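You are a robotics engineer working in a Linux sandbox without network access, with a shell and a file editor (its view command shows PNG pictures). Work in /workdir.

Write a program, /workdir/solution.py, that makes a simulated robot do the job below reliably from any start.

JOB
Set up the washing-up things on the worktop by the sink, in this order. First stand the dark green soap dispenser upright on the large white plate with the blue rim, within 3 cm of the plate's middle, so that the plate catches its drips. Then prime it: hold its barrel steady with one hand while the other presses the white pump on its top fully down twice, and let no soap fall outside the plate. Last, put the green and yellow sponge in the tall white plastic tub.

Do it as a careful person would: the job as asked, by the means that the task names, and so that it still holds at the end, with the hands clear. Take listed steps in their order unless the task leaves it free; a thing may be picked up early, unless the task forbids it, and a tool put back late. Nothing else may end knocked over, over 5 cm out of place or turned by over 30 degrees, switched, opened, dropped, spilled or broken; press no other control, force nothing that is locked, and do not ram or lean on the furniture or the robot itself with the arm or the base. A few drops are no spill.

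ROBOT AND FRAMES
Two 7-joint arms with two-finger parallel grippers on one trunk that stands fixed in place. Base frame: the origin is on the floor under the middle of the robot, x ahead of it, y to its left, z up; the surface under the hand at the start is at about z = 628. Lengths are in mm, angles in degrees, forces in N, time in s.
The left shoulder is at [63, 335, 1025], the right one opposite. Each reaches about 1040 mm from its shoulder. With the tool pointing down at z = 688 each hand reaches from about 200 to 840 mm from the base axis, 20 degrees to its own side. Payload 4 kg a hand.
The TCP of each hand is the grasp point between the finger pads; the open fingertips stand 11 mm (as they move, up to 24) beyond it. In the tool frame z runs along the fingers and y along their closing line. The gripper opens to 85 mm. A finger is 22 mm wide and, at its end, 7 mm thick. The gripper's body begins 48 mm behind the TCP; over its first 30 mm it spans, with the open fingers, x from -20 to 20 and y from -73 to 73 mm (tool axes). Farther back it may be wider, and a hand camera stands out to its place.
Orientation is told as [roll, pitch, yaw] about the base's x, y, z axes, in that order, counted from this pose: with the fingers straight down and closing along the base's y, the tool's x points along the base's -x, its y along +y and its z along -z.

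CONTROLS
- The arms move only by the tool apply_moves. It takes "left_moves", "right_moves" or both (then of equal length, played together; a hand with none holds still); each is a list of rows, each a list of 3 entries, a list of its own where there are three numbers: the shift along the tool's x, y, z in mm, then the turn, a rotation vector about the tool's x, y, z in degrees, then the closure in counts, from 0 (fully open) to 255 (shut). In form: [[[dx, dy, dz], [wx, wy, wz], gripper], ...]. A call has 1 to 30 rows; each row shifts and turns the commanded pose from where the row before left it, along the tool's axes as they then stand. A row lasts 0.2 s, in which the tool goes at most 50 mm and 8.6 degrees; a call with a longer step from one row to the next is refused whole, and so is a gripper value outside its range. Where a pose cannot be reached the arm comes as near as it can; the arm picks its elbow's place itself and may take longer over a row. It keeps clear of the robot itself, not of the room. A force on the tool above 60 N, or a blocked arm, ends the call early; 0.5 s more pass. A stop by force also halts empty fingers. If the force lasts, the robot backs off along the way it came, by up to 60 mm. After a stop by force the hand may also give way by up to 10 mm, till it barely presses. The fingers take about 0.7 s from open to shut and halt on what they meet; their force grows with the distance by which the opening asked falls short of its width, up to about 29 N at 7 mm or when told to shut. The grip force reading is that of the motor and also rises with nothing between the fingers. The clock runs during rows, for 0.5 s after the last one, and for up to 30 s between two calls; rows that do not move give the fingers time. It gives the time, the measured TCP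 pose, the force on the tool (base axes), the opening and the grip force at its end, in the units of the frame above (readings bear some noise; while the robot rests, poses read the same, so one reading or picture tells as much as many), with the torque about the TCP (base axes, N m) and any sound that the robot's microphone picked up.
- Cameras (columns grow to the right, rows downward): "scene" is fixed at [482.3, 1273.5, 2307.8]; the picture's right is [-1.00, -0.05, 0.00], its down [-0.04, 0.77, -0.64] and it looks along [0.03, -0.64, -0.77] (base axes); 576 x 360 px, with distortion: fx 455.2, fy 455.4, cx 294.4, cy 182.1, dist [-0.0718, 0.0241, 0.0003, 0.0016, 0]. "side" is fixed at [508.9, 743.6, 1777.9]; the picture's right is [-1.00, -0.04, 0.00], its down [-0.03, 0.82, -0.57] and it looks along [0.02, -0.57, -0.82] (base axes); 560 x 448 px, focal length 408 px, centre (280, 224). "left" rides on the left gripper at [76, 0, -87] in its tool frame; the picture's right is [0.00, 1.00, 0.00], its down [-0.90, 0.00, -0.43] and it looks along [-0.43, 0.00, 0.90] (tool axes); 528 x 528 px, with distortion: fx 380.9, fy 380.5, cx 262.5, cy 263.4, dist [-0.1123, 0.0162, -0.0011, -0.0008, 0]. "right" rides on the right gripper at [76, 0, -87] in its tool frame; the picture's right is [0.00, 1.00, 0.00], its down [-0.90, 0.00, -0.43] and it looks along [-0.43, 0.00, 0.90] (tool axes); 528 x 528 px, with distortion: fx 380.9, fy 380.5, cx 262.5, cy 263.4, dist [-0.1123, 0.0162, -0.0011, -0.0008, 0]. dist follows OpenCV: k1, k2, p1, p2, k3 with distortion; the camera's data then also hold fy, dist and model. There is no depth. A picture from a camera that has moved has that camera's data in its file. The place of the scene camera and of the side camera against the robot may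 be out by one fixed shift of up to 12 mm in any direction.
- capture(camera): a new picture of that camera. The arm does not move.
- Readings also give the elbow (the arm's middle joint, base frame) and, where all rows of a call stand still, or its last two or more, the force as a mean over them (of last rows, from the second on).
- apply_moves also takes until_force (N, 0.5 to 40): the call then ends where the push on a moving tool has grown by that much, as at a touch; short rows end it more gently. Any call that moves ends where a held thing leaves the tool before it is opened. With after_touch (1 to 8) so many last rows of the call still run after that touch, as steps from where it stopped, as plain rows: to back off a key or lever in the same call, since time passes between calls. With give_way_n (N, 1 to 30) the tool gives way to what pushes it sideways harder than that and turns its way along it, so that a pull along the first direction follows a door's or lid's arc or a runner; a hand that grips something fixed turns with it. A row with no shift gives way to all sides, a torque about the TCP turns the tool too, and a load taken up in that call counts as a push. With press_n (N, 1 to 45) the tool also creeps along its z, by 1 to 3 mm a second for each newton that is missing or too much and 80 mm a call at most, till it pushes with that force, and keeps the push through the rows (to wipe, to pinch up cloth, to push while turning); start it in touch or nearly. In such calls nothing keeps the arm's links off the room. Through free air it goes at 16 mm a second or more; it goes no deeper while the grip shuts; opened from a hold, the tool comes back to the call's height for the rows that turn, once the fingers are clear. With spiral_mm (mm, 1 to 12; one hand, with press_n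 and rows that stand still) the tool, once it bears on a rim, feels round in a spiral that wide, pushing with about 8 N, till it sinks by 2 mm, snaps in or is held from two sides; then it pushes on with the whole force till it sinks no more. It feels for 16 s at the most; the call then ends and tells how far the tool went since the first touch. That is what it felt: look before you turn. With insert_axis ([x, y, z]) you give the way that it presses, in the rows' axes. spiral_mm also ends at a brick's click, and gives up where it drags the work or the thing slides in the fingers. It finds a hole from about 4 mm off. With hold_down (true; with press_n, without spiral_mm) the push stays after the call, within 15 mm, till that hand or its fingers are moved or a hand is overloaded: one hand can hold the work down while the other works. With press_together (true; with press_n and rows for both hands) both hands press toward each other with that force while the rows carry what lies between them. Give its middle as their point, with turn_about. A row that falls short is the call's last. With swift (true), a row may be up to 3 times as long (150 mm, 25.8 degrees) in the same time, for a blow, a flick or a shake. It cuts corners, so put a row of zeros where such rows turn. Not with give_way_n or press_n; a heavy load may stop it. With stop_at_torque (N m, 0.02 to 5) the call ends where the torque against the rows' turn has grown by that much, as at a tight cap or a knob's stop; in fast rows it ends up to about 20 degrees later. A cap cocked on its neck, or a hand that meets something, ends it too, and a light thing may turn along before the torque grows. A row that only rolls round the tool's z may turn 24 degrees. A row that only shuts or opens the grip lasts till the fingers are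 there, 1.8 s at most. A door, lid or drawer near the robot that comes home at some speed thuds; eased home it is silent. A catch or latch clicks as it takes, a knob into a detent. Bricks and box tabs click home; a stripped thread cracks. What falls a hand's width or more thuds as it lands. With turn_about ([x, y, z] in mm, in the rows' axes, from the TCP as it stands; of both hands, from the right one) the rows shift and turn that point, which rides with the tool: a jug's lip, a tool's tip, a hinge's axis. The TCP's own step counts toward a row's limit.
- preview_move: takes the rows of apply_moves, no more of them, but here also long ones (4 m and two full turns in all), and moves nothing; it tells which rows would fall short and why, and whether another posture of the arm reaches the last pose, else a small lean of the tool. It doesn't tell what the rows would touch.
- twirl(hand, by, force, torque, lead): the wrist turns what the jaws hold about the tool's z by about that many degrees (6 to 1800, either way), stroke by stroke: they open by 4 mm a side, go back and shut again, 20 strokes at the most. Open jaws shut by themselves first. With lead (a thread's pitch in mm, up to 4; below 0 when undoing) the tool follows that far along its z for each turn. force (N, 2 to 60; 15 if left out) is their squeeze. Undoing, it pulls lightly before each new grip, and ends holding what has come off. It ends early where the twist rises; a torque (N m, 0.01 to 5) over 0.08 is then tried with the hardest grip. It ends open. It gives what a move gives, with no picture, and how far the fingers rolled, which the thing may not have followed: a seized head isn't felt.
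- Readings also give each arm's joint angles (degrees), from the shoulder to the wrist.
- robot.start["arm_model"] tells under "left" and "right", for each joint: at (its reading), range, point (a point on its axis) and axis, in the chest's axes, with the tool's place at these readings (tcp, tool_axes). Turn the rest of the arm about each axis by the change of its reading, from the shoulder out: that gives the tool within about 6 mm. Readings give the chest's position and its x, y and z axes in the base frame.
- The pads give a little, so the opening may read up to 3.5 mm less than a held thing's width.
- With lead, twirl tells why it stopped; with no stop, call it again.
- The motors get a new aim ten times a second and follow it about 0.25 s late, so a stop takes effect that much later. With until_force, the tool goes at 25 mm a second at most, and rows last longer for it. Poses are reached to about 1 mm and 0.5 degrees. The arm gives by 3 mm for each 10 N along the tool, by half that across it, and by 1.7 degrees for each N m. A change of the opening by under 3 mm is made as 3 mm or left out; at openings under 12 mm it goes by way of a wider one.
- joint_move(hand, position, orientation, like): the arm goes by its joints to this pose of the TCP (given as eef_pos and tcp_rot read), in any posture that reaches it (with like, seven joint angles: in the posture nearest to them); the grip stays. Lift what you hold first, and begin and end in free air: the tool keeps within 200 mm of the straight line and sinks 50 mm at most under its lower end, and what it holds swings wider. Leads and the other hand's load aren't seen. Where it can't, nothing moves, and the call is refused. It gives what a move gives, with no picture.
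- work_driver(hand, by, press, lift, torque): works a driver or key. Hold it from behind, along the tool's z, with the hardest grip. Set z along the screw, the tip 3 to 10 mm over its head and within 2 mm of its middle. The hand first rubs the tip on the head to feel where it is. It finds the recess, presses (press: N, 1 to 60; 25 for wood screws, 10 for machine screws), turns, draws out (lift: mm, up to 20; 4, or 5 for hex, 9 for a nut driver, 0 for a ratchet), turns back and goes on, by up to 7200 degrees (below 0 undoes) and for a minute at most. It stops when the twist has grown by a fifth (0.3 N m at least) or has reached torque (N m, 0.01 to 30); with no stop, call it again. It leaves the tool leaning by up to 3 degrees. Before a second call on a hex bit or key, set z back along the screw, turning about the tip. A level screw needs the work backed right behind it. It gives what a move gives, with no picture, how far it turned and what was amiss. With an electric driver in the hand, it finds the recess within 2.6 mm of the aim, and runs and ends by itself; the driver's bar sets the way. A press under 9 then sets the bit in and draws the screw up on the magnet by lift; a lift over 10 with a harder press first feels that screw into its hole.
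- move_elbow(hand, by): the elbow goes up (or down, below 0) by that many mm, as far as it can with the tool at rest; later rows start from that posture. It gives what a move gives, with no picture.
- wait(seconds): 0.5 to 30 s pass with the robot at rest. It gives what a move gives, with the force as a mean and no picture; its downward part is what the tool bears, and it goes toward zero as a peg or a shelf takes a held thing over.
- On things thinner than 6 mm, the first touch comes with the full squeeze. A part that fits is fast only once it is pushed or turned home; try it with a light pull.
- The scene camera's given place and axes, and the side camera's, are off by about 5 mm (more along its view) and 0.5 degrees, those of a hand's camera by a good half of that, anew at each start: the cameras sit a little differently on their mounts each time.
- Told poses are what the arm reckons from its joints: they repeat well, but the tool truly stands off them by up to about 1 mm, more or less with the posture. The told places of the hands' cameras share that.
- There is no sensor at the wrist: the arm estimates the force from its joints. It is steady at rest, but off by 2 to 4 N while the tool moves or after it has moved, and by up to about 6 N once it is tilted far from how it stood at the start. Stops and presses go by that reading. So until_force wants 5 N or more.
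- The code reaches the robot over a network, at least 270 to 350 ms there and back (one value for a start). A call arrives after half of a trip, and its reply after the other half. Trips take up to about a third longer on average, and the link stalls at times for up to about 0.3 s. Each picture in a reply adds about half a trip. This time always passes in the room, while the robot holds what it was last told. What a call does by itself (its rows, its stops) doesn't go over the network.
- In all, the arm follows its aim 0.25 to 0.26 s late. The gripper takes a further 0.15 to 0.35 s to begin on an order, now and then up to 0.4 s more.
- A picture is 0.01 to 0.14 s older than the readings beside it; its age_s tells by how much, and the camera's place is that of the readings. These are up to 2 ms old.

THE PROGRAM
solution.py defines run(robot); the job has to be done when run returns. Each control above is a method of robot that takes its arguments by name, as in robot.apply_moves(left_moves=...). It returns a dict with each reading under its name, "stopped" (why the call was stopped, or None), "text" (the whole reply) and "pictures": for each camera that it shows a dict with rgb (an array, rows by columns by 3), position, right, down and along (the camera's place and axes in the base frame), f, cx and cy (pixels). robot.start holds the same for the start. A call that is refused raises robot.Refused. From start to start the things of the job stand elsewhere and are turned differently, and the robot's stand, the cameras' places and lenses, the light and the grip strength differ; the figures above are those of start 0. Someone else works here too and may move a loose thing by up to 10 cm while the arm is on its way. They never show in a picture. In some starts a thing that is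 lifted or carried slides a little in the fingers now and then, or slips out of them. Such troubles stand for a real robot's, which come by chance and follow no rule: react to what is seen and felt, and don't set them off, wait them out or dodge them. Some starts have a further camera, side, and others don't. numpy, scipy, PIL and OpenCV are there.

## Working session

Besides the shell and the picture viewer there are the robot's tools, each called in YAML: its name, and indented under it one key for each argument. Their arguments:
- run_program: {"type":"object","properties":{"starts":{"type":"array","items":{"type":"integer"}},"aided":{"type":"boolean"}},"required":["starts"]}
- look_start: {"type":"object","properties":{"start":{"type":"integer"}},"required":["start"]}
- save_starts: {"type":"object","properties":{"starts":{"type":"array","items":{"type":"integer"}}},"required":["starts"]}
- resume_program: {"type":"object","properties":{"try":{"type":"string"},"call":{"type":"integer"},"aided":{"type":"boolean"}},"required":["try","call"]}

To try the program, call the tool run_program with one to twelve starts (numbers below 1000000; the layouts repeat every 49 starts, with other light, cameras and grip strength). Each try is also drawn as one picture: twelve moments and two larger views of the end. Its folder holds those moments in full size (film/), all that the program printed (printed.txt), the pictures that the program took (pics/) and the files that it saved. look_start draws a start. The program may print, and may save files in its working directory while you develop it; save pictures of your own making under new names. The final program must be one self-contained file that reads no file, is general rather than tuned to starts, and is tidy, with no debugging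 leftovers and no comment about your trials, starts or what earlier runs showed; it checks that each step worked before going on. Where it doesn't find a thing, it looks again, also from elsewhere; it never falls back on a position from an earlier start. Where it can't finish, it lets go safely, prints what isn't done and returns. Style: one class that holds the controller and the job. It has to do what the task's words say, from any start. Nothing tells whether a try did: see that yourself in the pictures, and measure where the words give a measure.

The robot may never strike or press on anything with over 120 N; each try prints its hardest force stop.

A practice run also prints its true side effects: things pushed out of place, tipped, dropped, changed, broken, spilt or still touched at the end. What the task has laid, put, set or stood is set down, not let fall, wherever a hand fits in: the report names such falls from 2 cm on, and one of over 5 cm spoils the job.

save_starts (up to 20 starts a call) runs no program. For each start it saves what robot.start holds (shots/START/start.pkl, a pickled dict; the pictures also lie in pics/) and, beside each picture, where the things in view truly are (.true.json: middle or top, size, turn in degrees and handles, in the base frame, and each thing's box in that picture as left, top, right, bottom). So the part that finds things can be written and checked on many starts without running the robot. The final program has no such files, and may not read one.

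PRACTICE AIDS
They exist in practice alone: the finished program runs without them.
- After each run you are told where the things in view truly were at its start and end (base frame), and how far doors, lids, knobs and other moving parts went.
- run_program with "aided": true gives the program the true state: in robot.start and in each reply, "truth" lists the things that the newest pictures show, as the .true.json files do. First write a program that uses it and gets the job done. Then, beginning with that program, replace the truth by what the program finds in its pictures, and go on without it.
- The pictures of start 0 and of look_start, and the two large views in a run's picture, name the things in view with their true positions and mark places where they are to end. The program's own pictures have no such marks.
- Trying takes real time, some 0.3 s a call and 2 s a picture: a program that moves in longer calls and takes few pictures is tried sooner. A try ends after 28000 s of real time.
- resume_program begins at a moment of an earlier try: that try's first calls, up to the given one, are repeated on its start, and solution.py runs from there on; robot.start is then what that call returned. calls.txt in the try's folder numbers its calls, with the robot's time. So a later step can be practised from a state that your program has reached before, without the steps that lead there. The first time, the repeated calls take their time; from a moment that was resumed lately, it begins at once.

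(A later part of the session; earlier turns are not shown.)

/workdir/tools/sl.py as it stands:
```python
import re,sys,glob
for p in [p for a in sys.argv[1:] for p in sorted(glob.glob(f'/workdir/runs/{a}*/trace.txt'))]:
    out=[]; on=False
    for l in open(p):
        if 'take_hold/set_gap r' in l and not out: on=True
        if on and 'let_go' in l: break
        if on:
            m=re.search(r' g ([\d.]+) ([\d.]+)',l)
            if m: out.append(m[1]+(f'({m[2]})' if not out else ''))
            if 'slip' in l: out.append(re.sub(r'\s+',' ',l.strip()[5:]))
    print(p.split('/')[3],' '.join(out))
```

```bash
cd /workdir; cat tools/tr.sh; python tools/sl.py 022; for s in 218 224; do echo == $s; grep -n "lower_onto\|slip\|RECOVER\|take_hold\|lift_disp" runs/022_start$s/trace.txt | cut -c1-200 | head -40; done
```

```text
#!/bin/bash
# trace without travel lines, from a time on
awk -v t=${2:-0} '($1+0>=t && $1+0>0){on=1} on' /workdir/runs/$1/trace.txt | grep -v "travel" | sed -E 's/ q \[[^]]*\]//; s/ +/ /g; s/\[ /[/g; s/ \]/]/g; s/np.float64//g; s/array//g' | cut -c1-${3:-170}
022_start215 73.2(39.2) 73.2 [-0.1 1.6 -0.4] 0.81 hang 65.6 True 73.2 73.2 73.2 72.8 [-2.2 2.5 1.1] 0.68 hang 68.8 True 72.8 72.8 72.8 [-1.9 2.8 2.2] 0.73 hang 69.1 True 72.8 72.8 72.8
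022_start218 72.7(21.8) 72.7 [ 0.5 -0.2 0.2] 0.87 hang 64.3 True 72.7 72.7 72.7 72.4 [-4.4 1.8 1.5] 0.84 hang 70.5 True 72.4 72.4 72.4 [-5.2 1.8 1.9] 0.83 hang 71.1 True 72.4 72.4 72.4 72.4
022_start221 72.8(26.3) 72.8 [-0.1 -2.7 -1.2] 0.86 hang 64.2 True 72.8 72.8 72.8 72.8 72.8 72.8 [ 2.7 -0.3 3.7] 0.7 hang 63.7 True 72.8 72.8 72.8
022_start224 73.5(39.6) 73.5 [2.4 0.1 1. ] 0.8 hang 63.1 True 73.5 73.1 [0.1 8.2 6.8] 0.76 hang 70.4 True 73.1 73.1 73.1 [1.5 2.5 3. ] 0.79 hang 65.8 True 73.1 73.1 73.1
022_start52 72.9(36.8) 72.9 [1.4 0. 0. ] 0.77 hang 62.8 True 72.9 72.9 72.9 72.9 72.9 [ 0. -0.8 -1.5] 0.8 hang 64.5 True 72.9 72.9 72.9
== 218
36:65.7 grip_barrel/take_hold/set_gap r [ 838.3 -172.4  878.6    3.3   70.3] F [-0.2, 0.3, 3.1] g 72.7 21.8 q [ 17  57   2  94 -17 -41   7]  
37:68.2 stand_dispenser/lift_dispenser/slide r [ 823.4 -171.8  894.2    3.2   70.2] F [-1.1, -0.5, -2.6] g 72.7 21.5 q [ 18  54   2  97 -18 -42   7]  
39:  slip [ 0.5 -0.2  0.2] 0.87 hang 64.3 True
40:72.7 lower_onto_plate/carry/slide r [ 716.8 -197.3  911.8   13.3   69.3] F [0.6, -0.5, -0.9] g 72.7 21.5 q [  8  45  -3 120   3 -54   1]  
41:74.9 lower_onto_plate/carry/slide r [ 631.2 -122.5  924.8   18.2   68.6] F [0.2, -0.9, -1.1] g 72.7 21.1 q [ 17  40  -6 131  -5 -60   5]  
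42:76.7 lower_onto_plate/carry/slide r [576.3 -14.4 932.6  18.   68.1] F [0.0, 0.2, -1.7] g 72.7 21.6 q [ 37  39  -8 128 -30 -59  12]  
43:78.6 lower_onto_plate/carry/slide r [521.   91.5 938.7  18.   66.9] F [0.6, -0.3, -2.0] g 72.4 20.7 q [ 52  40 -11 118 -53 -57  24]  
45:  slip [-4.4  1.8  1.5] 0.84 hang 70.5 True
46:83.0 lower_onto_plate/carry/slide r [564.9 187.6 942.9  28.2  67. ] F [-0.7, -0.6, 0.0] g 72.4 21.3 q [ 50  44 -10 104 -44 -44  30]  
47:85.1 lower_onto_plate/carry/slide r [612.2 306.8 942.5  35.8  68.6] F [-0.2, -1.2, 0.0] g 72.4 20.3 q [ 51  54  -9  80 -44 -32  39]  
48:87.1 lower_onto_plate/carry/slide r [655.2 407.2 930.   42.3  70.1] F [0.1, -0.5, 1.4] g 72.4 21.2 q [ 54  67  -2  52 -53 -16  49]  
52:  slip [-5.2  1.8  1.9] 0.83 hang 71.1 True
53:91.7 lower_onto_plate/set_down/slide r [654.9 406.9 905.   42.3  70.1] F [-0.3, -0.2, -0.4] g 72.4 21.3 q [ 53  69  -4  52 -48 -18  46]  
54:94.9 lower_onto_plate/set_down/slide r [655.  407.  887.3  42.3  70. ] F [0.5, -1.6, 3.0] g 72.4 20.9 q [ 52  71  -7  52 -45 -19  46] stopped in row 9 (right hand): the force on the tool changed by
55:96.2 lower_onto_plate/set_down/slide r [655.  407.1 887.2  42.3  70.1] F [0.6, 0.0, 5.3] g 72.4 20.3 q [ 52  71  -7  52 -45 -20  46]  
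56:97.2 lower_onto_plate/set_down/slide r [655.3 408.  886.6  42.3  70.4] F [2.3, 1.3, 9.9] g 72.4 21.0 q [ 52  71  -7  52 -44 -20  45]  
72:119.8 grip_barrel/take_hold/set_gap r [654.9 408.8 883.   50.8  70.2] F [1.0, 0.0, 3.9] g 73.3 21.8 q [ 51  71   0  53  -2 -14   2]  
126:205.2 grip_from_above/take_hold/set_gap l [482.3 353.6 839.5 -90.3 -20. ] F [0.5, -0.3, 3.3] g 52.0 5.7 q [ 11  34   1 108  27  46  60]  
129:  slip [0.7 3.4 0.1] 0.85 hang 33.2 True
133:  slip [ 1.1  3.2 -0.2] 0.76 hang 64.2 True
151:249.2 grip_from_above/take_hold/set_gap l [482.6 340.1 908.1  -0.5  21.8] F [2.4, 1.1, 0.8] g 21.6 5.0 q [  0  14   3 125  -5  19   7]  
154:  slip [-4.4  4.3  1.2] 0.81 hang 104.6 True
158:  slip [-4.3  3.7  0.6] 0.81 hang 103.5 True
== 224
36:65.8 grip_barrel/take_hold/set_gap r [ 778.2 -173.3  878.8   18.2   70.3] F [-3.1, 0.5, 4.9] g 73.5 39.6 q [  7  53  -2 106  12 -50  -3]  
37:67.9 stand_dispenser/lift_dispenser/slide r [ 774.7 -173.7  894.6   18.2   70.2] F [-2.6, 1.4, 0.7] g 73.5 39.5 q [  7  51  -2 107  12 -48  -3]  
39:  slip [2.4 0.1 1. ] 0.8 hang 63.1 True
40:72.2 lower_onto_plate/carry/slide r [ 655.4 -163.7  903.3   32.4   69.3] F [-1.9, 0.7, -1.0] g 73.5 39.3 q [ -1  45  -3 125  32 -60  -3]  
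41:74.3 lower_onto_plate/carry/slide r [ 551.6 -115.9  919.6   50.    68.2] F [-1.2, 0.3, 0.2] g 73.1 38.5 q [ -5  40  -5 133  53 -62  -4]  
43:  slip [0.1 8.2 6.8] 0.76 hang 70.4 True
44:78.6 lower_onto_plate/carry/slide r [520.7  -6.2 924.3  52.5  68. ] F [-1.0, 1.0, -1.1] g 73.1 38.6 q [ 11  40 -10 134  34 -59   2]  
45:80.8 lower_onto_plate/carry/slide r [522.1 120.7 946.3  52.8  69.3] F [-2.5, 1.2, -1.4] g 73.1 38.7 q [ 28  40 -12 123  15 -49   3]  
46:82.9 lower_onto_plate/carry/slide r [522.7 242.6 929.6  50.8  70.1] F [-1.7, 0.3, -1.5] g 73.1 37.9 q [ 45  47 -10 107  -4 -44  10]  
50:  slip [1.5 2.5 3. ] 0.79 hang 65.8 True
51:87.6 lower_onto_plate/set_down/slide r [522.1 242.6 902.5  50.9  70.1] F [-1.8, 1.1, -0.9] g 73.1 37.9 q [ 45  50 -10 107  -3 -47  10]  
52:90.6 lower_onto_plate/set_down/slide r [523.2 243.3 885.7  51.   70.4] F [-1.6, 0.5, 1.9] g 73.1 38.5 q [ 44  53 -10 106  -3 -50   9] stopped in row 10 (right hand): the force on the tool changed b
53:92.2 lower_onto_plate/set_down/slide r [522.4 243.1 885.6  50.4  70. ] F [-1.1, 1.0, 1.1] g 73.1 38.0 q [ 45  53 -10 106  -4 -49   9] stopped in row 3 (right hand): the force on the tool changed by
68:110.1 grip_barrel/take_hold/set_gap r [523.5 244.  882.6  48.1  69.7] F [-2.1, 0.1, 2.4] g 72.8 39.3 q [ 54  52   1 106  -6 -48   1]  
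118:197.8 grip_from_above/take_hold/set_gap l [353.3  97.6 839.2 -85.2 -20.1] F [-0.4, 1.2, 4.6] g 48.6 7.7 q [ 49  36   1 103  14  58  28]  
121:  slip [-1.1  9.9 -2.3] 0.83 hang 39.5 True
125:  slip [-22.8  22.2   4.2] 0.59 hang 92.4 False
143:241.8 grip_from_above/take_hold/set_gap l [354.7 132.  908.7 -13.8  12. ] F [-0.7, 0.3, 1.2] g 20.6 5.3 q [ 38  11   0 126   9  33 -32]  
146:  slip [-4.2  3.4  1.8] 0.8 hang 103.9 True
150:  slip [-3.8  3.5  1.2] 0.77 hang 103.5 True
```

run_program:
  starts: [225,226,229,230,231,232,234,237,238,240,241,243]

```text
start 225: the program ran to its end; ended at 277 s after 131 calls; force stops 0; side effects: none; picture: runs/023_start225/film.png
truly, at the start (base frame, mm): dish soap dispenser middle [779.0, -92.0, 875.0], turned 73.0 degrees; dinner plate middle [628.0, 401.0, 824.0], turned 129.0 degrees; soap pump middle [788.0, -95.0, 965.0], slid to -0.0 (shut 0.0, open 14.0); sponge middle [538.0, 172.0, 826.0]; white tub middle [755.0, 107.0, 875.0], turned -90.0 degrees; muddy lime middle [420.0, 187.0, 829.0], turned -90.0 degrees; muddy lime middle [370.0, 127.0, 828.0], turned -90.0 degrees; tall glass middle [650.0, 96.0, 868.0], turned -90.0 degrees; bag of chayote middle [745.0, -70.0, 1234.0], turned -90.0 degrees; bag of lemons middle [744.0, -248.0, 1236.0], turned -90.0 degrees; dish brush middle [350.0, 560.0, 830.0], turned -85.0 degrees
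truly, at the end (base frame, mm): dish soap dispenser middle [627.0, 398.0, 879.0], turned 102.0 degrees; dinner plate middle [628.0, 401.0, 824.0], turned 129.0 degrees; soap pump middle [637.0, 400.0, 969.0], slid to -0.0 (shut 0.0, open 14.0); sponge middle [755.0, 107.0, 861.0]; white tub middle [755.0, 107.0, 875.0], turned -90.0 degrees; opened fish sauce bottle cap middle [720.0, 660.0, 1004.0], turned -90.0 degrees; opened fish sauce bottle middle [720.0, 660.0, 910.0], turned -90.0 degrees; sink tap spout middle [692.0, -512.0, 1154.0], turned to 0.0 degrees (shut 0.0, open 60.0); muddy lime middle [420.0, 187.0, 829.0], turned -90.0 degrees; dish brush middle [350.0, 560.0, 830.0], turned -85.0 degrees; tall glass middle [650.0, 96.0, 868.0], turned -90.0 degrees; bag of lemons middle [744.0, -248.0, 1236.0], turned -90.0 degrees
truly, parts that move: soap pump slides from 0 (shut) to 14 (open) mm: -0 at the start, -0 to 14 on the way, -0 at the end; sink tap spout turns from 0 (shut) to 60 (open) degrees: 0 at the start, 0 to 0 on the way, 0 at the end; sink tap lever turns from 0 (shut) to 40 (open) degrees: -0 at the start, -0 to -0 on the way, -0 at the end; top window-side drawer slides from 0 (shut) to 360 (open) mm: -0 at the start, -0 to -0 on the way, -0 at the end
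Done.

start 226: the program ran to its end; ended at 283 s after 128 calls; force stops 0; side effects: none; picture: runs/023_start226/film.png
truly, at the start (base frame, mm): dish soap dispenser middle [759.0, -196.0, 875.0], turned 40.0 degrees; dinner plate middle [564.0, 333.0, 824.0], turned -1.0 degrees; soap pump middle [765.0, -203.0, 965.0], slid to -0.0 (shut 0.0, open 14.0); sponge middle [331.0, 212.0, 826.0]; white tub middle [755.0, 26.0, 875.0], turned -90.0 degrees; muddy lime middle [420.0, 106.0, 829.0], turned -90.0 degrees; bag of chayote middle [745.0, -170.0, 1234.0], turned -90.0 degrees; muddy lime middle [370.0, 46.0, 828.0], turned -90.0 degrees; bag of lemons middle [744.0, -348.0, 1236.0], turned -90.0 degrees; dish brush middle [350.0, 460.0, 830.0], turned -85.0 degrees; tall glass middle [650.0, 15.0, 868.0], turned -90.0 degrees
truly, at the end (base frame, mm): dish soap dispenser middle [567.0, 335.0, 879.0], turned 40.0 degrees; dinner plate middle [564.0, 333.0, 824.0], turned -1.0 degrees; soap pump middle [573.0, 328.0, 969.0], slid to -0.0 (shut 0.0, open 14.0); sponge middle [757.0, 26.0, 861.0]; white tub middle [755.0, 26.0, 875.0], turned -90.0 degrees; opened fish sauce bottle cap middle [720.0, 560.0, 1004.0], turned -90.0 degrees; dish brush middle [350.0, 460.0, 830.0], turned -85.0 degrees; opened fish sauce bottle middle [720.0, 560.0, 910.0], turned -90.0 degrees; muddy lime middle [420.0, 106.0, 829.0], turned -90.0 degrees; bag of lemons middle [744.0, -348.0, 1236.0], turned -90.0 degrees; bag of chayote middle [745.0, -170.0, 1234.0], turned -90.0 degrees; tall glass middle [650.0, 15.0, 868.0], turned -90.0 degrees
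truly, parts that move: soap pump slides from 0 (shut) to 14 (open) mm: -0 at the start, -0 to 14 on the way, -0 at the end; sink tap spout turns from 0 (shut) to 60 (open) degrees: 0 at the start, 0 to 0 on the way, 0 at the end; sink tap lever turns from 0 (shut) to 40 (open) degrees: -0 at the start, -0 to -0 on the way, -0 at the end; top window-side drawer slides from 0 (shut) to 360 (open) mm: -0 at the start, -0 to -0 on the way, -0 at the end
Done.

start 229: the program ran to its end; ended at 403 s after 192 calls; force stops 0; side effects: none; picture: runs/023_start229/film.png
truly, at the start (base frame, mm): dish soap dispenser middle [761.0, -136.0, 875.0], turned 124.0 degrees; dinner plate middle [550.0, 489.0, 824.0], turned 6.0 degrees; soap pump middle [769.0, -131.0, 965.0], slid to -0.0 (shut 0.0, open 14.0); sponge middle [351.0, 349.0, 826.0]; white tub middle [746.0, 293.0, 875.0], turned 7.0 degrees; bag of chayote middle [745.0, -70.0, 1234.0], turned -90.0 degrees; muddy lime middle [420.0, 235.0, 829.0], turned -90.0 degrees; muddy lime middle [370.0, 175.0, 828.0], turned -90.0 degrees; bag of lemons middle [744.0, -248.0, 1236.0], turned -90.0 degrees; tall glass middle [650.0, 144.0, 868.0], turned -90.0 degrees; dish brush middle [350.0, 560.0, 830.0], turned -85.0 degrees
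truly, at the end (base frame, mm): dish soap dispenser middle [547.0, 487.0, 879.0], turned -179.0 degrees; dinner plate middle [550.0, 489.0, 824.0], turned 6.0 degrees; soap pump middle [547.0, 497.0, 969.0], slid to -0.0 (shut 0.0, open 14.0); sponge middle [745.0, 294.0, 861.0]; white tub middle [746.0, 293.0, 875.0], turned 7.0 degrees; opened fish sauce bottle cap middle [720.0, 660.0, 1004.0], turned -90.0 degrees; dish brush middle [350.0, 560.0, 830.0], turned -85.0 degrees; opened fish sauce bottle middle [720.0, 660.0, 910.0], turned -90.0 degrees; sink tap spout middle [692.0, -512.0, 1154.0], turned to 0.0 degrees (shut 0.0, open 60.0); muddy lime middle [420.0, 235.0, 829.0], turned -90.0 degrees; bag of lemons middle [744.0, -248.0, 1236.0], turned -90.0 degrees; mung bean jar lid middle [710.0, 780.0, 915.0], turned -90.0 degrees
truly, parts that move: soap pump slides from 0 (shut) to 14 (open) mm: -0 at the start, -0 to 14 on the way, -0 at the end; sink tap spout turns from 0 (shut) to 60 (open) degrees: 0 at the start, 0 to 0 on the way, 0 at the end; sink tap lever turns from 0 (shut) to 40 (open) degrees: -0 at the start, -0 to -0 on the way, -0 at the end; top window-side drawer slides from 0 (shut) to 360 (open) mm: -0 at the start, -0 to -0 on the way, -0 at the end
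Setback: the right hand did not get through (it fell short).
Done.

start 230: the program ran to its end; ended at 285 s after 130 calls; force stops 0; side effects: none; picture: runs/023_start230/film.png
truly, at the start (base frame, mm): dish soap dispenser middle [775.0, -187.0, 875.0], turned 146.0 degrees; dinner plate middle [563.0, 428.0, 824.0], turned -177.0 degrees; soap pump middle [780.0, -179.0, 965.0], slid to -0.0 (shut 0.0, open 14.0); sponge middle [372.0, 318.0, 826.0]; white tub middle [739.0, 235.0, 875.0], turned 6.0 degrees; muddy lime middle [420.0, 180.0, 829.0], turned -90.0 degrees; muddy lime middle [370.0, 120.0, 828.0], turned -90.0 degrees; sink tap spout middle [692.0, -562.0, 1154.0], turned to 0.0 degrees (shut 0.0, open 60.0); tall glass middle [650.0, 89.0, 868.0], turned -90.0 degrees; dish brush middle [350.0, 510.0, 830.0], turned -85.0 degrees
truly, at the end (base frame, mm): dish soap dispenser middle [559.0, 429.0, 879.0], turned -180.0 degrees; dinner plate middle [563.0, 428.0, 824.0], turned -177.0 degrees; soap pump middle [559.0, 439.0, 969.0], slid to -0.0 (shut 0.0, open 14.0); sponge middle [739.0, 234.0, 861.0]; white tub middle [739.0, 235.0, 875.0], turned 6.0 degrees; opened fish sauce bottle cap middle [720.0, 610.0, 1004.0], turned -90.0 degrees; dish brush middle [350.0, 510.0, 830.0], turned -85.0 degrees; opened fish sauce bottle middle [720.0, 610.0, 910.0], turned -90.0 degrees; muddy lime middle [420.0, 180.0, 829.0], turned -90.0 degrees; bag of lemons middle [744.0, -298.0, 1236.0], turned -90.0 degrees; sink tap spout middle [692.0, -562.0, 1154.0], turned to 0.0 degrees (shut 0.0, open 60.0); mung bean jar lid middle [710.0, 730.0, 915.0], turned -90.0 degrees
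truly, parts that move: soap pump slides from 0 (shut) to 14 (open) mm: -0 at the start, -0 to 14 on the way, -0 at the end; sink tap spout turns from 0 (shut) to 60 (open) degrees: 0 at the start, 0 to 0 on the way, 0 at the end; sink tap lever turns from 0 (shut) to 40 (open) degrees: -0 at the start, -0 to -0 on the way, -0 at the end; top window-side drawer slides from 0 (shut) to 360 (open) mm: -0 at the start, -0 to -0 on the way, -0 at the end; tomato ketchup bottle flip lid turns from 0 (shut) to 150 (open) degrees: -0 at the start, -0 to -0 on the way, -0 at the end
Done.

start 231: the program ran to its end; ended at 270 s after 128 calls; force stops 0; side effects: none; picture: runs/023_start231/film.png
truly, at the start (base frame, mm): dish soap dispenser middle [820.0, -136.0, 875.0], turned 52.0 degrees; dinner plate middle [662.0, 415.0, 824.0], turned 71.0 degrees; soap pump middle [827.0, -142.0, 965.0], slid to -0.0 (shut 0.0, open 14.0); sponge middle [459.0, 284.0, 826.0]; white tub middle [805.0, 86.0, 875.0], turned -90.0 degrees; muddy lime middle [470.0, 166.0, 829.0], turned -90.0 degrees; muddy lime middle [420.0, 106.0, 828.0], turned -90.0 degrees; tall glass middle [700.0, 75.0, 868.0], turned -90.0 degrees; sink tap spout middle [742.0, -562.0, 1154.0], turned to 0.0 degrees (shut 0.0, open 60.0); dish brush middle [400.0, 510.0, 830.0], turned -85.0 degrees
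truly, at the end (base frame, mm): dish soap dispenser middle [660.0, 418.0, 879.0], turned 81.0 degrees; dinner plate middle [662.0, 415.0, 824.0], turned 71.0 degrees; soap pump middle [669.0, 417.0, 969.0], slid to -0.0 (shut 0.0, open 14.0); sponge middle [814.0, 84.0, 861.0]; white tub middle [805.0, 86.0, 875.0], turned -90.0 degrees; tall glass middle [700.0, 75.0, 868.0], turned -90.0 degrees; bag of chayote middle [798.0, -119.0, 1234.0], turned -90.0 degrees; opened fish sauce bottle cap middle [770.0, 610.0, 1004.0], turned -90.0 degrees; muddy lime middle [420.0, 106.0, 828.0], turned -90.0 degrees; muddy lime middle [470.0, 166.0, 829.0], turned -90.0 degrees; opened fish sauce bottle middle [770.0, 610.0, 910.0], turned -90.0 degrees; bag of lemons middle [794.0, -298.0, 1236.0], turned -90.0 degrees; dish brush middle [400.0, 510.0, 830.0], turned -85.0 degrees; mung bean jar lid middle [760.0, 730.0, 915.0], turned -90.0 degrees; rice bowl middle [815.0, -332.0, 842.0], turned -90.0 degrees; rice bowl middle [490.0, -222.0, 656.0], turned -90.0 degrees
truly, parts that move: soap pump slides from 0 (shut) to 14 (open) mm: -0 at the start, -0 to 14 on the way, -0 at the end; sink tap spout turns from 0 (shut) to 60 (open) degrees: 0 at the start, 0 to 0 on the way, 0 at the end; sink tap lever turns from 0 (shut) to 40 (open) degrees: -0 at the start, -0 to -0 on the way, -0 at the end; top window-side drawer slides from 0 (shut) to 360 (open) mm: -0 at the start, -0 to -0 on the way, -0 at the end; tomato ketchup bottle flip lid turns from 0 (shut) to 150 (open) degrees: -0 at the start, -0 to -0 on the way, -0 at the end
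Done.

start 232: the program ran to its end; ended at 280 s after 132 calls; force stops 0; side effects: none; picture: runs/023_start232/film.png
truly, at the start (base frame, mm): dish soap dispenser middle [817.0, -224.0, 875.0], turned 84.0 degrees; dinner plate middle [643.0, 323.0, 824.0], turned 56.0 degrees; soap pump middle [826.0, -225.0, 965.0], slid to -0.0 (shut 0.0, open 14.0); sponge middle [362.0, 137.0, 826.0]; white tub middle [805.0, 32.0, 875.0], turned -90.0 degrees; muddy lime middle [470.0, 112.0, 829.0], turned -90.0 degrees; muddy lime middle [420.0, 52.0, 828.0], turned -90.0 degrees; tall glass middle [700.0, 21.0, 868.0], turned -90.0 degrees; dish brush middle [400.0, 460.0, 830.0], turned -85.0 degrees; bag of chayote middle [795.0, -170.0, 1234.0], turned -90.0 degrees
truly, at the end (base frame, mm): dish soap dispenser middle [646.0, 324.0, 879.0], turned 106.0 degrees; dinner plate middle [643.0, 323.0, 824.0], turned 56.0 degrees; soap pump middle [655.0, 326.0, 969.0], slid to -0.0 (shut 0.0, open 14.0); sponge middle [811.0, 32.0, 862.0]; white tub middle [805.0, 32.0, 875.0], turned -90.0 degrees; tall glass middle [700.0, 21.0, 868.0], turned -90.0 degrees; muddy lime middle [420.0, 52.0, 828.0], turned -90.0 degrees; muddy lime middle [470.0, 112.0, 829.0], turned -90.0 degrees; bag of chayote middle [795.0, -170.0, 1234.0], turned -90.0 degrees; opened fish sauce bottle cap middle [770.0, 560.0, 1004.0], turned -90.0 degrees; dish brush middle [400.0, 460.0, 830.0], turned -85.0 degrees; opened fish sauce bottle middle [770.0, 560.0, 910.0], turned -90.0 degrees; bag of lemons middle [794.0, -348.0, 1236.0], turned -90.0 degrees
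truly, parts that move: soap pump slides from 0 (shut) to 14 (open) mm: -0 at the start, -0 to 14 on the way, -0 at the end; sink tap spout turns from 0 (shut) to 60 (open) degrees: 0 at the start, 0 to 0 on the way, 0 at the end; sink tap lever turns from 0 (shut) to 40 (open) degrees: -0 at the start, -0 to -0 on the way, -0 at the end; top window-side drawer slides from 0 (shut) to 360 (open) mm: -0 at the start, -0 to -0 on the way, -0 at the end
Done.

start 234: the program ran to its end; ended at 314 s after 147 calls; force stops 0; side effects: none; picture: runs/023_start234/film.png
truly, at the start (base frame, mm): dish soap dispenser middle [771.0, -145.0, 875.0], turned -58.0 degrees; dinner plate middle [520.0, 304.0, 824.0], turned -90.0 degrees; soap pump middle [763.0, -150.0, 965.0], slid to -0.0 (shut 0.0, open 14.0); sponge middle [297.0, 276.0, 826.0]; white tub middle [721.0, 261.0, 875.0], turned 142.0 degrees; muddy lime middle [420.0, 164.0, 829.0], turned -90.0 degrees; muddy lime middle [370.0, 104.0, 828.0], turned -90.0 degrees; bag of chayote middle [745.0, -120.0, 1234.0], turned -90.0 degrees; dish brush middle [350.0, 510.0, 830.0], turned -85.0 degrees; tall glass middle [650.0, 73.0, 868.0], turned -90.0 degrees; bag of lemons middle [744.0, -298.0, 1236.0], turned -90.0 degrees
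truly, at the end (base frame, mm): dish soap dispenser middle [518.0, 308.0, 879.0], turned 111.0 degrees; dinner plate middle [520.0, 304.0, 824.0], turned -90.0 degrees; soap pump middle [527.0, 312.0, 969.0], slid to -0.0 (shut 0.0, open 14.0); sponge middle [719.0, 262.0, 861.0]; white tub middle [721.0, 261.0, 875.0], turned 142.0 degrees; muddy lime middle [420.0, 164.0, 829.0], turned -90.0 degrees; dish brush middle [350.0, 510.0, 830.0], turned -85.0 degrees; muddy lime middle [370.0, 104.0, 828.0], turned -90.0 degrees; tall glass middle [650.0, 73.0, 868.0], turned -90.0 degrees; opened fish sauce bottle cap middle [720.0, 610.0, 1004.0], turned -90.0 degrees; bag of lemons middle [744.0, -298.0, 1236.0], turned -90.0 degrees; sink tap spout middle [692.0, -562.0, 1154.0], turned to 0.0 degrees (shut 0.0, open 60.0)
truly, parts that move: soap pump slides from 0 (shut) to 14 (open) mm: -0 at the start, -0 to 14 on the way, -0 at the end; sink tap lever turns from 0 (shut) to 40 (open) degrees: -0 at the start, -0 to -0 on the way, -0 at the end; sink tap spout turns from 0 (shut) to 60 (open) degrees: 0 at the start, 0 to 0 on the way, 0 at the end; top window-side drawer slides from 0 (shut) to 360 (open) mm: -0 at the start, -0 to -0 on the way, -0 at the end
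Done.

start 237: the program ran to its end; ended at 286 s after 136 calls; force stops 0; side effects: none; picture: runs/023_start237/film.png
truly, at the start (base frame, mm): dish soap dispenser middle [765.0, -231.0, 875.0], turned 141.0 degrees; dinner plate middle [569.0, 369.0, 824.0], turned 150.0 degrees; soap pump middle [771.0, -224.0, 965.0], slid to -0.0 (shut 0.0, open 14.0); sponge middle [306.0, 232.0, 826.0]; white tub middle [755.0, 47.0, 875.0], turned -90.0 degrees; muddy lime middle [370.0, 67.0, 828.0], turned -90.0 degrees; muddy lime middle [420.0, 127.0, 829.0], turned -90.0 degrees; sink tap spout middle [692.0, -612.0, 1154.0], turned to 0.0 degrees (shut 0.0, open 60.0); tall glass middle [650.0, 36.0, 868.0], turned -90.0 degrees
truly, at the end (base frame, mm): dish soap dispenser middle [573.0, 371.0, 879.0], turned 168.0 degrees; dinner plate middle [569.0, 369.0, 824.0], turned 150.0 degrees; soap pump middle [575.0, 380.0, 969.0], slid to -0.0 (shut 0.0, open 14.0); sponge middle [754.0, 44.0, 861.0]; white tub middle [755.0, 47.0, 875.0], turned -90.0 degrees; opened fish sauce bottle cap middle [720.0, 560.0, 1004.0], turned -90.0 degrees; dish brush middle [350.0, 460.0, 830.0], turned -85.0 degrees; opened fish sauce bottle middle [720.0, 560.0, 910.0], turned -90.0 degrees; muddy lime middle [420.0, 127.0, 829.0], turned -90.0 degrees; bag of lemons middle [744.0, -348.0, 1236.0], turned -90.0 degrees; mung bean jar lid middle [710.0, 680.0, 915.0], turned -90.0 degrees; bag of chayote middle [745.0, -170.0, 1234.0], turned -90.0 degrees
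truly, parts that move: soap pump slides from 0 (shut) to 14 (open) mm: -0 at the start, -0 to 14 on the way, -0 at the end; sink tap spout turns from 0 (shut) to 60 (open) degrees: 0 at the start, 0 to 0 on the way, 0 at the end; sink tap lever turns from 0 (shut) to 40 (open) degrees: -0 at the start, -0 to -0 on the way, -0 at the end; top window-side drawer slides from 0 (shut) to 360 (open) mm: -0 at the start, -0 to -0 on the way, -0 at the end; tomato ketchup bottle flip lid turns from 0 (shut) to 150 (open) degrees: -0 at the start, -0 to -0 on the way, -0 at the end
Done.

start 238: the program ran to its end; ended at 285 s after 131 calls; force stops 0; side effects: none; picture: runs/023_start238/film.png
truly, at the start (base frame, mm): dish soap dispenser middle [782.0, -196.0, 875.0], turned 155.0 degrees; dinner plate middle [640.0, 315.0, 824.0], turned -172.0 degrees; soap pump middle [786.0, -188.0, 965.0], slid to -0.0 (shut 0.0, open 14.0); sponge middle [424.0, 293.0, 826.0]; white tub middle [755.0, 112.0, 875.0], turned -90.0 degrees; muddy lime middle [420.0, 192.0, 829.0], turned -90.0 degrees; muddy lime middle [370.0, 132.0, 828.0], turned -90.0 degrees; sink tap spout middle [692.0, -562.0, 1154.0], turned to 0.0 degrees (shut 0.0, open 60.0); tall glass middle [650.0, 101.0, 868.0], turned -90.0 degrees; bag of chayote middle [745.0, -120.0, 1234.0], turned -90.0 degrees; dish brush middle [350.0, 510.0, 830.0], turned -85.0 degrees
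truly, at the end (base frame, mm): dish soap dispenser middle [641.0, 313.0, 879.0], turned -164.0 degrees; dinner plate middle [640.0, 315.0, 824.0], turned -172.0 degrees; soap pump middle [639.0, 322.0, 969.0], slid to -0.0 (shut 0.0, open 14.0); sponge middle [755.0, 111.0, 861.0]; white tub middle [755.0, 112.0, 875.0], turned -90.0 degrees; opened fish sauce bottle cap middle [720.0, 610.0, 1004.0], turned -90.0 degrees; tall glass middle [650.0, 101.0, 868.0], turned -90.0 degrees; muddy lime middle [420.0, 192.0, 829.0], turned -90.0 degrees; opened fish sauce bottle middle [720.0, 610.0, 910.0], turned -90.0 degrees; bag of lemons middle [744.0, -298.0, 1236.0], turned -90.0 degrees; muddy lime middle [370.0, 132.0, 828.0], turned -90.0 degrees; sink tap spout middle [692.0, -562.0, 1154.0], turned to 0.0 degrees (shut 0.0, open 60.0); dish brush middle [350.0, 510.0, 830.0], turned -85.0 degrees
truly, parts that move: soap pump slides from 0 (shut) to 14 (open) mm: -0 at the start, -0 to 14 on the way, -0 at the end; sink tap spout turns from 0 (shut) to 60 (open) degrees: 0 at the start, 0 to 0 on the way, 0 at the end; sink tap lever turns from 0 (shut) to 40 (open) degrees: -0 at the start, -0 to -0 on the way, -0 at the end; top window-side drawer slides from 0 (shut) to 360 (open) mm: -0 at the start, -0 to -0 on the way, -0 at the end
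Done.

start 240: the program ran to its end; ended at 284 s after 132 calls; force stops 0; side effects: none; picture: runs/023_start240/film.png
truly, at the start (base frame, mm): dish soap dispenser middle [759.0, -227.0, 875.0], turned -137.0 degrees; dinner plate middle [520.0, 284.0, 824.0], turned -90.0 degrees; soap pump middle [753.0, -220.0, 965.0], slid to -0.0 (shut 0.0, open 14.0); sponge middle [300.0, 154.0, 826.0]; white tub middle [730.0, 214.0, 875.0], turned 63.0 degrees; muddy lime middle [420.0, 144.0, 829.0], turned -90.0 degrees; muddy lime middle [370.0, 84.0, 828.0], turned -90.0 degrees; sink tap spout middle [692.0, -612.0, 1154.0], turned to 0.0 degrees (shut 0.0, open 60.0); dish brush middle [350.0, 460.0, 830.0], turned -85.0 degrees
truly, at the end (base frame, mm): dish soap dispenser middle [531.0, 289.0, 879.0], turned -116.0 degrees; dinner plate middle [520.0, 284.0, 824.0], turned -90.0 degrees; soap pump middle [523.0, 293.0, 969.0], slid to -0.0 (shut 0.0, open 14.0); sponge middle [730.0, 215.0, 862.0]; white tub middle [730.0, 214.0, 875.0], turned 63.0 degrees; muddy lime middle [420.0, 144.0, 829.0], turned -90.0 degrees; dish brush middle [350.0, 460.0, 830.0], turned -85.0 degrees; muddy lime middle [370.0, 84.0, 828.0], turned -90.0 degrees; opened fish sauce bottle cap middle [720.0, 560.0, 1004.0], turned -90.0 degrees; tall glass middle [650.0, 53.0, 868.0], turned -90.0 degrees; bag of lemons middle [744.0, -348.0, 1236.0], turned -90.0 degrees; opened fish sauce bottle middle [720.0, 560.0, 910.0], turned -90.0 degrees; bag of chayote middle [745.0, -170.0, 1234.0], turned -90.0 degrees
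truly, parts that move: soap pump slides from 0 (shut) to 14 (open) mm: -0 at the start, -0 to 14 on the way, -0 at the end; sink tap spout turns from 0 (shut) to 60 (open) degrees: 0 at the start, 0 to 0 on the way, 0 at the end; sink tap lever turns from 0 (shut) to 40 (open) degrees: -0 at the start, -0 to -0 on the way, -0 at the end; top window-side drawer slides from 0 (shut) to 360 (open) mm: -0 at the start, -0 to -0 on the way, -0 at the end
Done.

start 241: the program ran to its end; ended at 328 s after 153 calls; force stops 0; side effects: none; picture: runs/023_start241/film.png
truly, at the start (base frame, mm): dish soap dispenser middle [827.0, -172.0, 875.0], turned -7.0 degrees; dinner plate middle [610.0, 371.0, 824.0], turned 31.0 degrees; soap pump middle [826.0, -181.0, 965.0], slid to -0.0 (shut 0.0, open 14.0); sponge middle [336.0, 167.0, 826.0]; white tub middle [805.0, 30.0, 875.0], turned -90.0 degrees; muddy lime middle [420.0, 50.0, 828.0], turned -90.0 degrees; muddy lime middle [470.0, 110.0, 829.0], turned -90.0 degrees; sink tap spout middle [742.0, -562.0, 1154.0], turned to 0.0 degrees (shut 0.0, open 60.0)
truly, at the end (base frame, mm): dish soap dispenser middle [608.0, 373.0, 879.0], turned 126.0 degrees; dinner plate middle [610.0, 371.0, 824.0], turned 31.0 degrees; soap pump middle [616.0, 379.0, 969.0], slid to -0.0 (shut 0.0, open 14.0); sponge middle [809.0, 29.0, 861.0]; white tub middle [805.0, 30.0, 875.0], turned -90.0 degrees; bag of chayote middle [795.0, -120.0, 1234.0], turned -90.0 degrees; tall glass middle [700.0, 19.0, 868.0], turned -90.0 degrees; bag of lemons middle [794.0, -298.0, 1236.0], turned -90.0 degrees; muddy lime middle [420.0, 50.0, 828.0], turned -90.0 degrees; rice bowl middle [815.0, -332.0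, 842.0], turned -90.0 degrees; opened fish sauce bottle cap middle [770.0, 610.0, 1004.0], turned -90.0 degrees; muddy lime middle [470.0, 110.0, 829.0], turned -90.0 degrees; dish brush middle [400.0, 510.0, 830.0], turned -85.0 degrees; noodle bowl middle [660.0, -243.0, 668.0], turned -90.0 degrees; rice bowl middle [490.0, -222.0, 656.0], turned -90.0 degrees; opened fish sauce bottle middle [770.0, 610.0, 910.0], turned -90.0 degrees
truly, parts that move: soap pump slides from 0 (shut) to 14 (open) mm: -0 at the start, -0 to 14 on the way, -0 at the end; sink tap spout turns from 0 (shut) to 60 (open) degrees: 0 at the start, 0 to 0 on the way, 0 at the end; sink tap lever turns from 0 (shut) to 40 (open) degrees: -0 at the start, -0 to -0 on the way, -0 at the end; top window-side drawer slides from 0 (shut) to 360 (open) mm: -0 at the start, -0 to -0 on the way, -0 at the end
Done.

start 243: the program ran to its end; ended at 362 s after 169 calls; force stops 0; side effects: none; picture: runs/023_start243/film.png
truly, at the start (base frame, mm): dish soap dispenser middle [769.0, -135.0, 875.0], turned 1.0 degrees; dinner plate middle [520.0, 400.0, 824.0], turned -90.0 degrees; soap pump middle [769.0, -144.0, 965.0], slid to -0.0 (shut 0.0, open 14.0); sponge middle [349.0, 103.0, 826.0]; white tub middle [745.0, 351.0, 875.0], turned -146.0 degrees; sink tap spout middle [692.0, -562.0, 1154.0], turned to 0.0 degrees (shut 0.0, open 60.0); muddy lime middle [370.0, 200.0, 828.0], turned -90.0 degrees; muddy lime middle [420.0, 260.0, 829.0], turned -90.0 degrees
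truly, at the end (base frame, mm): dish soap dispenser middle [521.0, 399.0, 879.0], turned 90.0 degrees; dinner plate middle [520.0, 400.0, 824.0], turned -90.0 degrees; soap pump middle [530.0, 400.0, 969.0], slid to -0.0 (shut 0.0, open 14.0); sponge middle [745.0, 349.0, 861.0]; white tub middle [745.0, 351.0, 875.0], turned -146.0 degrees; muddy lime middle [420.0, 260.0, 829.0], turned -90.0 degrees; dish brush middle [350.0, 510.0, 830.0], turned -85.0 degrees; opened fish sauce bottle cap middle [720.0, 610.0, 1004.0], turned -90.0 degrees; muddy lime middle [370.0, 200.0, 828.0], turned -90.0 degrees; tall glass middle [650.0, 169.0, 868.0], turned -90.0 degrees; opened fish sauce bottle middle [720.0, 610.0, 910.0], turned -90.0 degrees; bag of lemons middle [744.0, -298.0, 1236.0], turned -90.0 degrees; sink tap spout middle [692.0, -562.0, 1154.0], turned to 0.0 degrees (shut 0.0, open 60.0)
truly, parts that move: soap pump slides from 0 (shut) to 14 (open) mm: -0 at the start, -0 to 14 on the way, -0 at the end; sink tap spout turns from 0 (shut) to 60 (open) degrees: 0 at the start, 0 to 0 on the way, 0 at the end; sink tap lever turns from 0 (shut) to 40 (open) degrees: -0 at the start, -0 to -0 on the way, -0 at the end; top window-side drawer slides from 0 (shut) to 360 (open) mm: -0 at the start, -0 to -0 on the way, -0 at the end
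Setback: the dispenser has slid in the fingers and needs a new grip.
Done.
```

```bash
cd /workdir; python tools/sl.py 023; echo; tools/tr.sh 023_start229 55 190 | head -60
```

```text
023_start225 72.9(41.6) 72.9 [0.9 0.2 0.8] 0.87 hang 64.2 True 72.9 72.9 72.9 72.9 72.9 [ 2.5 -1.1 2.9] 0.81 hang 63.3 True 72.9 72.9 72.9
023_start226 73.1(22.2) 73.1 [ 2.1 -1.8 1.6] 0.74 hang 63.7 True 73.1 73.1 73.1 73.1 73.1 [ 0. -2.1 -1.5] 0.84 hang 65.7 True 73.1 73.1 73.1
023_start229 73.2(21.7) 73.2 [ 2.1 -1.5 2.1] 0.81 hang 63.0 True 73.2 73.2 73.2 72.8 [0. 2.4 4.9] 0.64 hang 67.3 True 72.5 [-3.2 6.9 5.3] 0.86 hang 72.5 True 72.5 71.9 [-7. 8.9 8.1] 0.76 hang 78.2 False 71.9 71.9 [-7. 8.9 8.1] 0.2 hang 78.1 False 71.9 71.9 71.9 71.9
023_start230 72.5(37.6) 72.5 [ 2.2 -3.8 2.2] 0.76 hang 63.6 True 72.5 72.5 72.5 72.5 72.5 72.5 [ 2.5 -1.6 2.5] 0.76 hang 64.5 True 72.5 72.5 72.5
023_start231 73.1(31.3) 73.1 [-0.5 -0.3 -0.7] 0.84 hang 65.2 True 73.1 73.1 73.1 73.1 73.1 [ 1.9 -1.5 1.4] 0.77 hang 63.1 True 73.1 73.1 73.1 73.1 73.1
023_start232 72.9(36.2) 72.9 [1. 0.7 0.7] 0.85 hang 64.2 True 72.9 72.9 72.9 72.9 72.9 [2.6 1.7 2.9] 0.79 hang 64.2 True 72.9 72.9 72.9
023_start234 73.1(25.9) 73.1 [ 0.4 0.1 -0.7] 0.77 hang 64.5 True 73.1 73.1 73.1 73.1 73.1 [2. 0.5 3.5] 0.73 hang 64.9 True 73.1 73.1 73.1
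023_start237 73.5(20.6) 73.5 [ 1.1 3.7 -1.3] 0.82 hang 65.6 True 73.5 73.5 73.5 73.5 73.5 73.5 [ 1.2 3. -1.7] 0.81 hang 65.4 True 73.5 73.5 73.5
023_start238 72.7(27.9) 72.7 [1.7 0.7 1.4] 0.83 hang 64.0 True 72.7 72.7 72.7 72.7 72.7 [-0.4 -1.6 -1.7] 0.83 hang 65.4 True 72.7 72.7 72.7
023_start240 72.8(42.5) 72.8 [ 0.9 1.2 -0.3] 0.82 hang 64.8 True 72.8 72.8 72.8 71.9 [-15.3 29.4 7.2] 0.5 hang 93.7 False 71.9 71.9 [-17.1 31. 6.7] 0.61 hang 95.7 False 71.9 71.9 71.9
023_start241 73.0(30.7) 73.0 [ 2. -0.5 -0.1] 0.76 hang 62.4 True 73.0 73.0 72.3 [-3.7 1.5 -1.2] 0.79 hang 68.9 True 72.3 72.3 72.3 [-3.9 1.6 -1.3] 0.79 hang 69.0 True 72.3 72.3 72.3
023_start243 73.3(29.0) 73.3 [0.5 0.3 0.2] 0.81 hang 65.2 True 72.5 [0.5 0.3 0.2] 0.2 hang 64.9 False 72.5 72.5 72.2 72.2

look 9 right
 find dispenser True [764.8 -136.3 814.] 0.84 (123, ([0., 0., 1.]))
60.3 stand_dispenser/grip_barrel/slide r [761.5 -136.6 877.8 15.2 70.1] F [-3.0, 0.4, -0.1] g 85.2 0.0 
62.5 grip_barrel/take_hold/set_gap r [762. -136.6 878.2 15.2 70.1] F [-3.7, 1.3, -0.1] g 73.2 21.7 
64.5 stand_dispenser/lift_dispenser/slide r [762.1 -136.2 894. 15.2 70.1] F [-1.4, -1.0, -4.7] g 73.2 22.0 
look 10 right
 slip [2.1 -1.5 2.1] 0.81 hang 63.0 True
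69.0 lower_onto_plate/carry/slide r [683.7 -46.1 899.9 23.4 68.7] F [-0.7, 2.0, -3.9] g 73.2 21.9 
70.8 lower_onto_plate/carry/slide r [607.6 42.9 904.9 31.1 67.7] F [-0.6, 1.5, -2.5] g 73.2 21.0 
72.6 lower_onto_plate/carry/slide r [545. 138.5 913.8 37.3 67.1] F [-1.4, 1.3, -1.6] g 73.2 21.3 
74.4 lower_onto_plate/carry/slide r [546.1 248.9 934.2 35.9 69.1] F [-1.9, 1.7, -4.8] g 72.8 21.4 
look 11 right
 slip [0. 2.4 4.9] 0.64 hang 67.3 True
78.9 lower_onto_plate/carry/slide r [539.3 346. 942.5 41.3 69.9] F [-2.7, 0.5, -3.9] g 72.5 20.1 
look 12 right
 slip [-3.2 6.9 5.3] 0.86 hang 72.5 True
82.8 lower_onto_plate/carry/slide r [549.9 404.1 952.8 45.9 69.3] F [-2.4, -0.4, -1.9] g 72.5 19.7 
84.4 lower_onto_plate/carry/slide r [546.5 486.3 931.1 51. 70.1] F [-2.2, 1.6, -2.9] g 71.9 19.3 
look 13 right
 slip [-7. 8.9 8.1] 0.76 hang 78.2 False
88.7 lower_onto_plate/carry/slide r [545.9 485.1 921.6 51.4 69.] F [-3.4, 1.5, -3.1] g 71.9 19.2 
89.7 lower_onto_plate/carry/slide r [545.6 485.6 930.7 51. 69.7] F [-4.1, 0.8, -3.1] g 71.9 18.8 
look 14 left
 find plate True [549.2 489.8 810.] 0.79 
look 15 right
 slip [-7. 8.9 8.1] 0.2 hang 78.1 False
94.1 <genexpr>/lower_onto_plate/slide r [550.4 492.3 925.8 50.9 71.2] F [-2.6, 0.5, -1.6] g 71.9 18.9 
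RECOVER the right hand did not get through (it fell short) stand_dispenser/<genexpr>/lower_onto_plate/slide
98.5 put_down/carry/slide r [589.3 291.9 908.9 50.7 71.3] F [-1.1, 0.4, -2.1] g 71.9 19.1 
102.1 put_down/set_down/slide r [590.7 292.9 886. 50.8 71.2] F [-2.9, 3.4, -0.2] g 71.9 19.3 stopped in row 11 (right hand): the force on the tool changed by as much as was asked; the comman
103.7 put_down/set_down/slide r [589.7 291.7 885.9 50.8 71.1] F [-2.1, 2.9, -0.2] g 71.9 18.9 stopped in row 2 (right hand): the force on the tool changed by as much as was asked; the comman
104.7 recover/let_go/set_gap l [501.8 474.4 1146. 17.7 15.] F [-0.6, -1.6, -0.7] g 85.2 0.0 
106.8 recover/let_go/set_gap r [590.2 292.2 884.8 50.8 71.2] F [-1.6, 1.6, 0.9] g 85.2 0.1 
109.1 recover/back_off/slide r [539.5 229.9 884.7 50.7 71.2] F [-2.7, 2.0, 1.3] g 85.2 0.1 
look 16 left
 find plate True [549.4 490. 810.] 0.96 
 on plate None
look 17 right
 find dispenser True [591.7 294.9 810.] 0.84 (77, ([0., 0., 1.]))
look 18 left
 find plate True [549.3 489.7 810.] 0.97 
 on plate None
look 19 right
 find dispenser True [592. 292.7 810.] 0.84 (49, ([0., 0., 1.]))
140.7 stand_dispenser/grip_barrel/slide r [592.8 292.6 874.3 39.1 69.8] F [-2.4, 0.2, 0.3] g 85.2 0.1 
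142.5 grip_barrel/take_hold/set_gap r [592.9 293.1 875. 38.7 69.9] F [-3.8, 0.9, 0.1] g 73.2 21.7 
144.5 stand_dispenser/lift_dispenser/slide r [592.5 292.7 889.8 38.7 69.8] F [-0.5, 1.2, -5.1] g 73.2 22.1 
look 20 right
 slip [1. -3.8 2.1] 0.74 hang 63.9 True
148.8 lower_onto_plate/carry/slide r [569.3 379.5 939.8 49.1 70.3] F [-1.0, 2.5, -3.3] g 73.2 22.0 
151.4 lower_onto_plate/carry/slide r [546.6 485.8 919. 54.2 69.5] F [-1.5, 1.6, -2.2] g 73.2 21.6 
153.3 lower_onto_plate/carry/slide r [547.1 485.9 925.7 53.7 70.2] F [-2.3, 1.8, -2.7] g 73.2 22.2 
look 21 left
 find plate True [549.1 489.9 810.] 0.79 
look 22 right
 slip [-0.6 -5. 1.] 0.78 hang 64.7 True
158.4 <genexpr>/lower_onto_plate/slide r [548.6 489.8 887.6 54.3 70.] F [-2.2, 0.8, -3.2] g 73.2 22.2 
161.0 lower_onto_plate/set_down/slide r [549.2 491. 883.2 54.2 70.3] F [-1.8, 2.3, 1.7] g 73.2 21.7 
162.0 lower_onto_plate/set_down/slide r [549. 490.8 883.2 54.2 70.4] F [-1.7, 2.3, 7.2] g 73.2 21.4 
look 23 left
```

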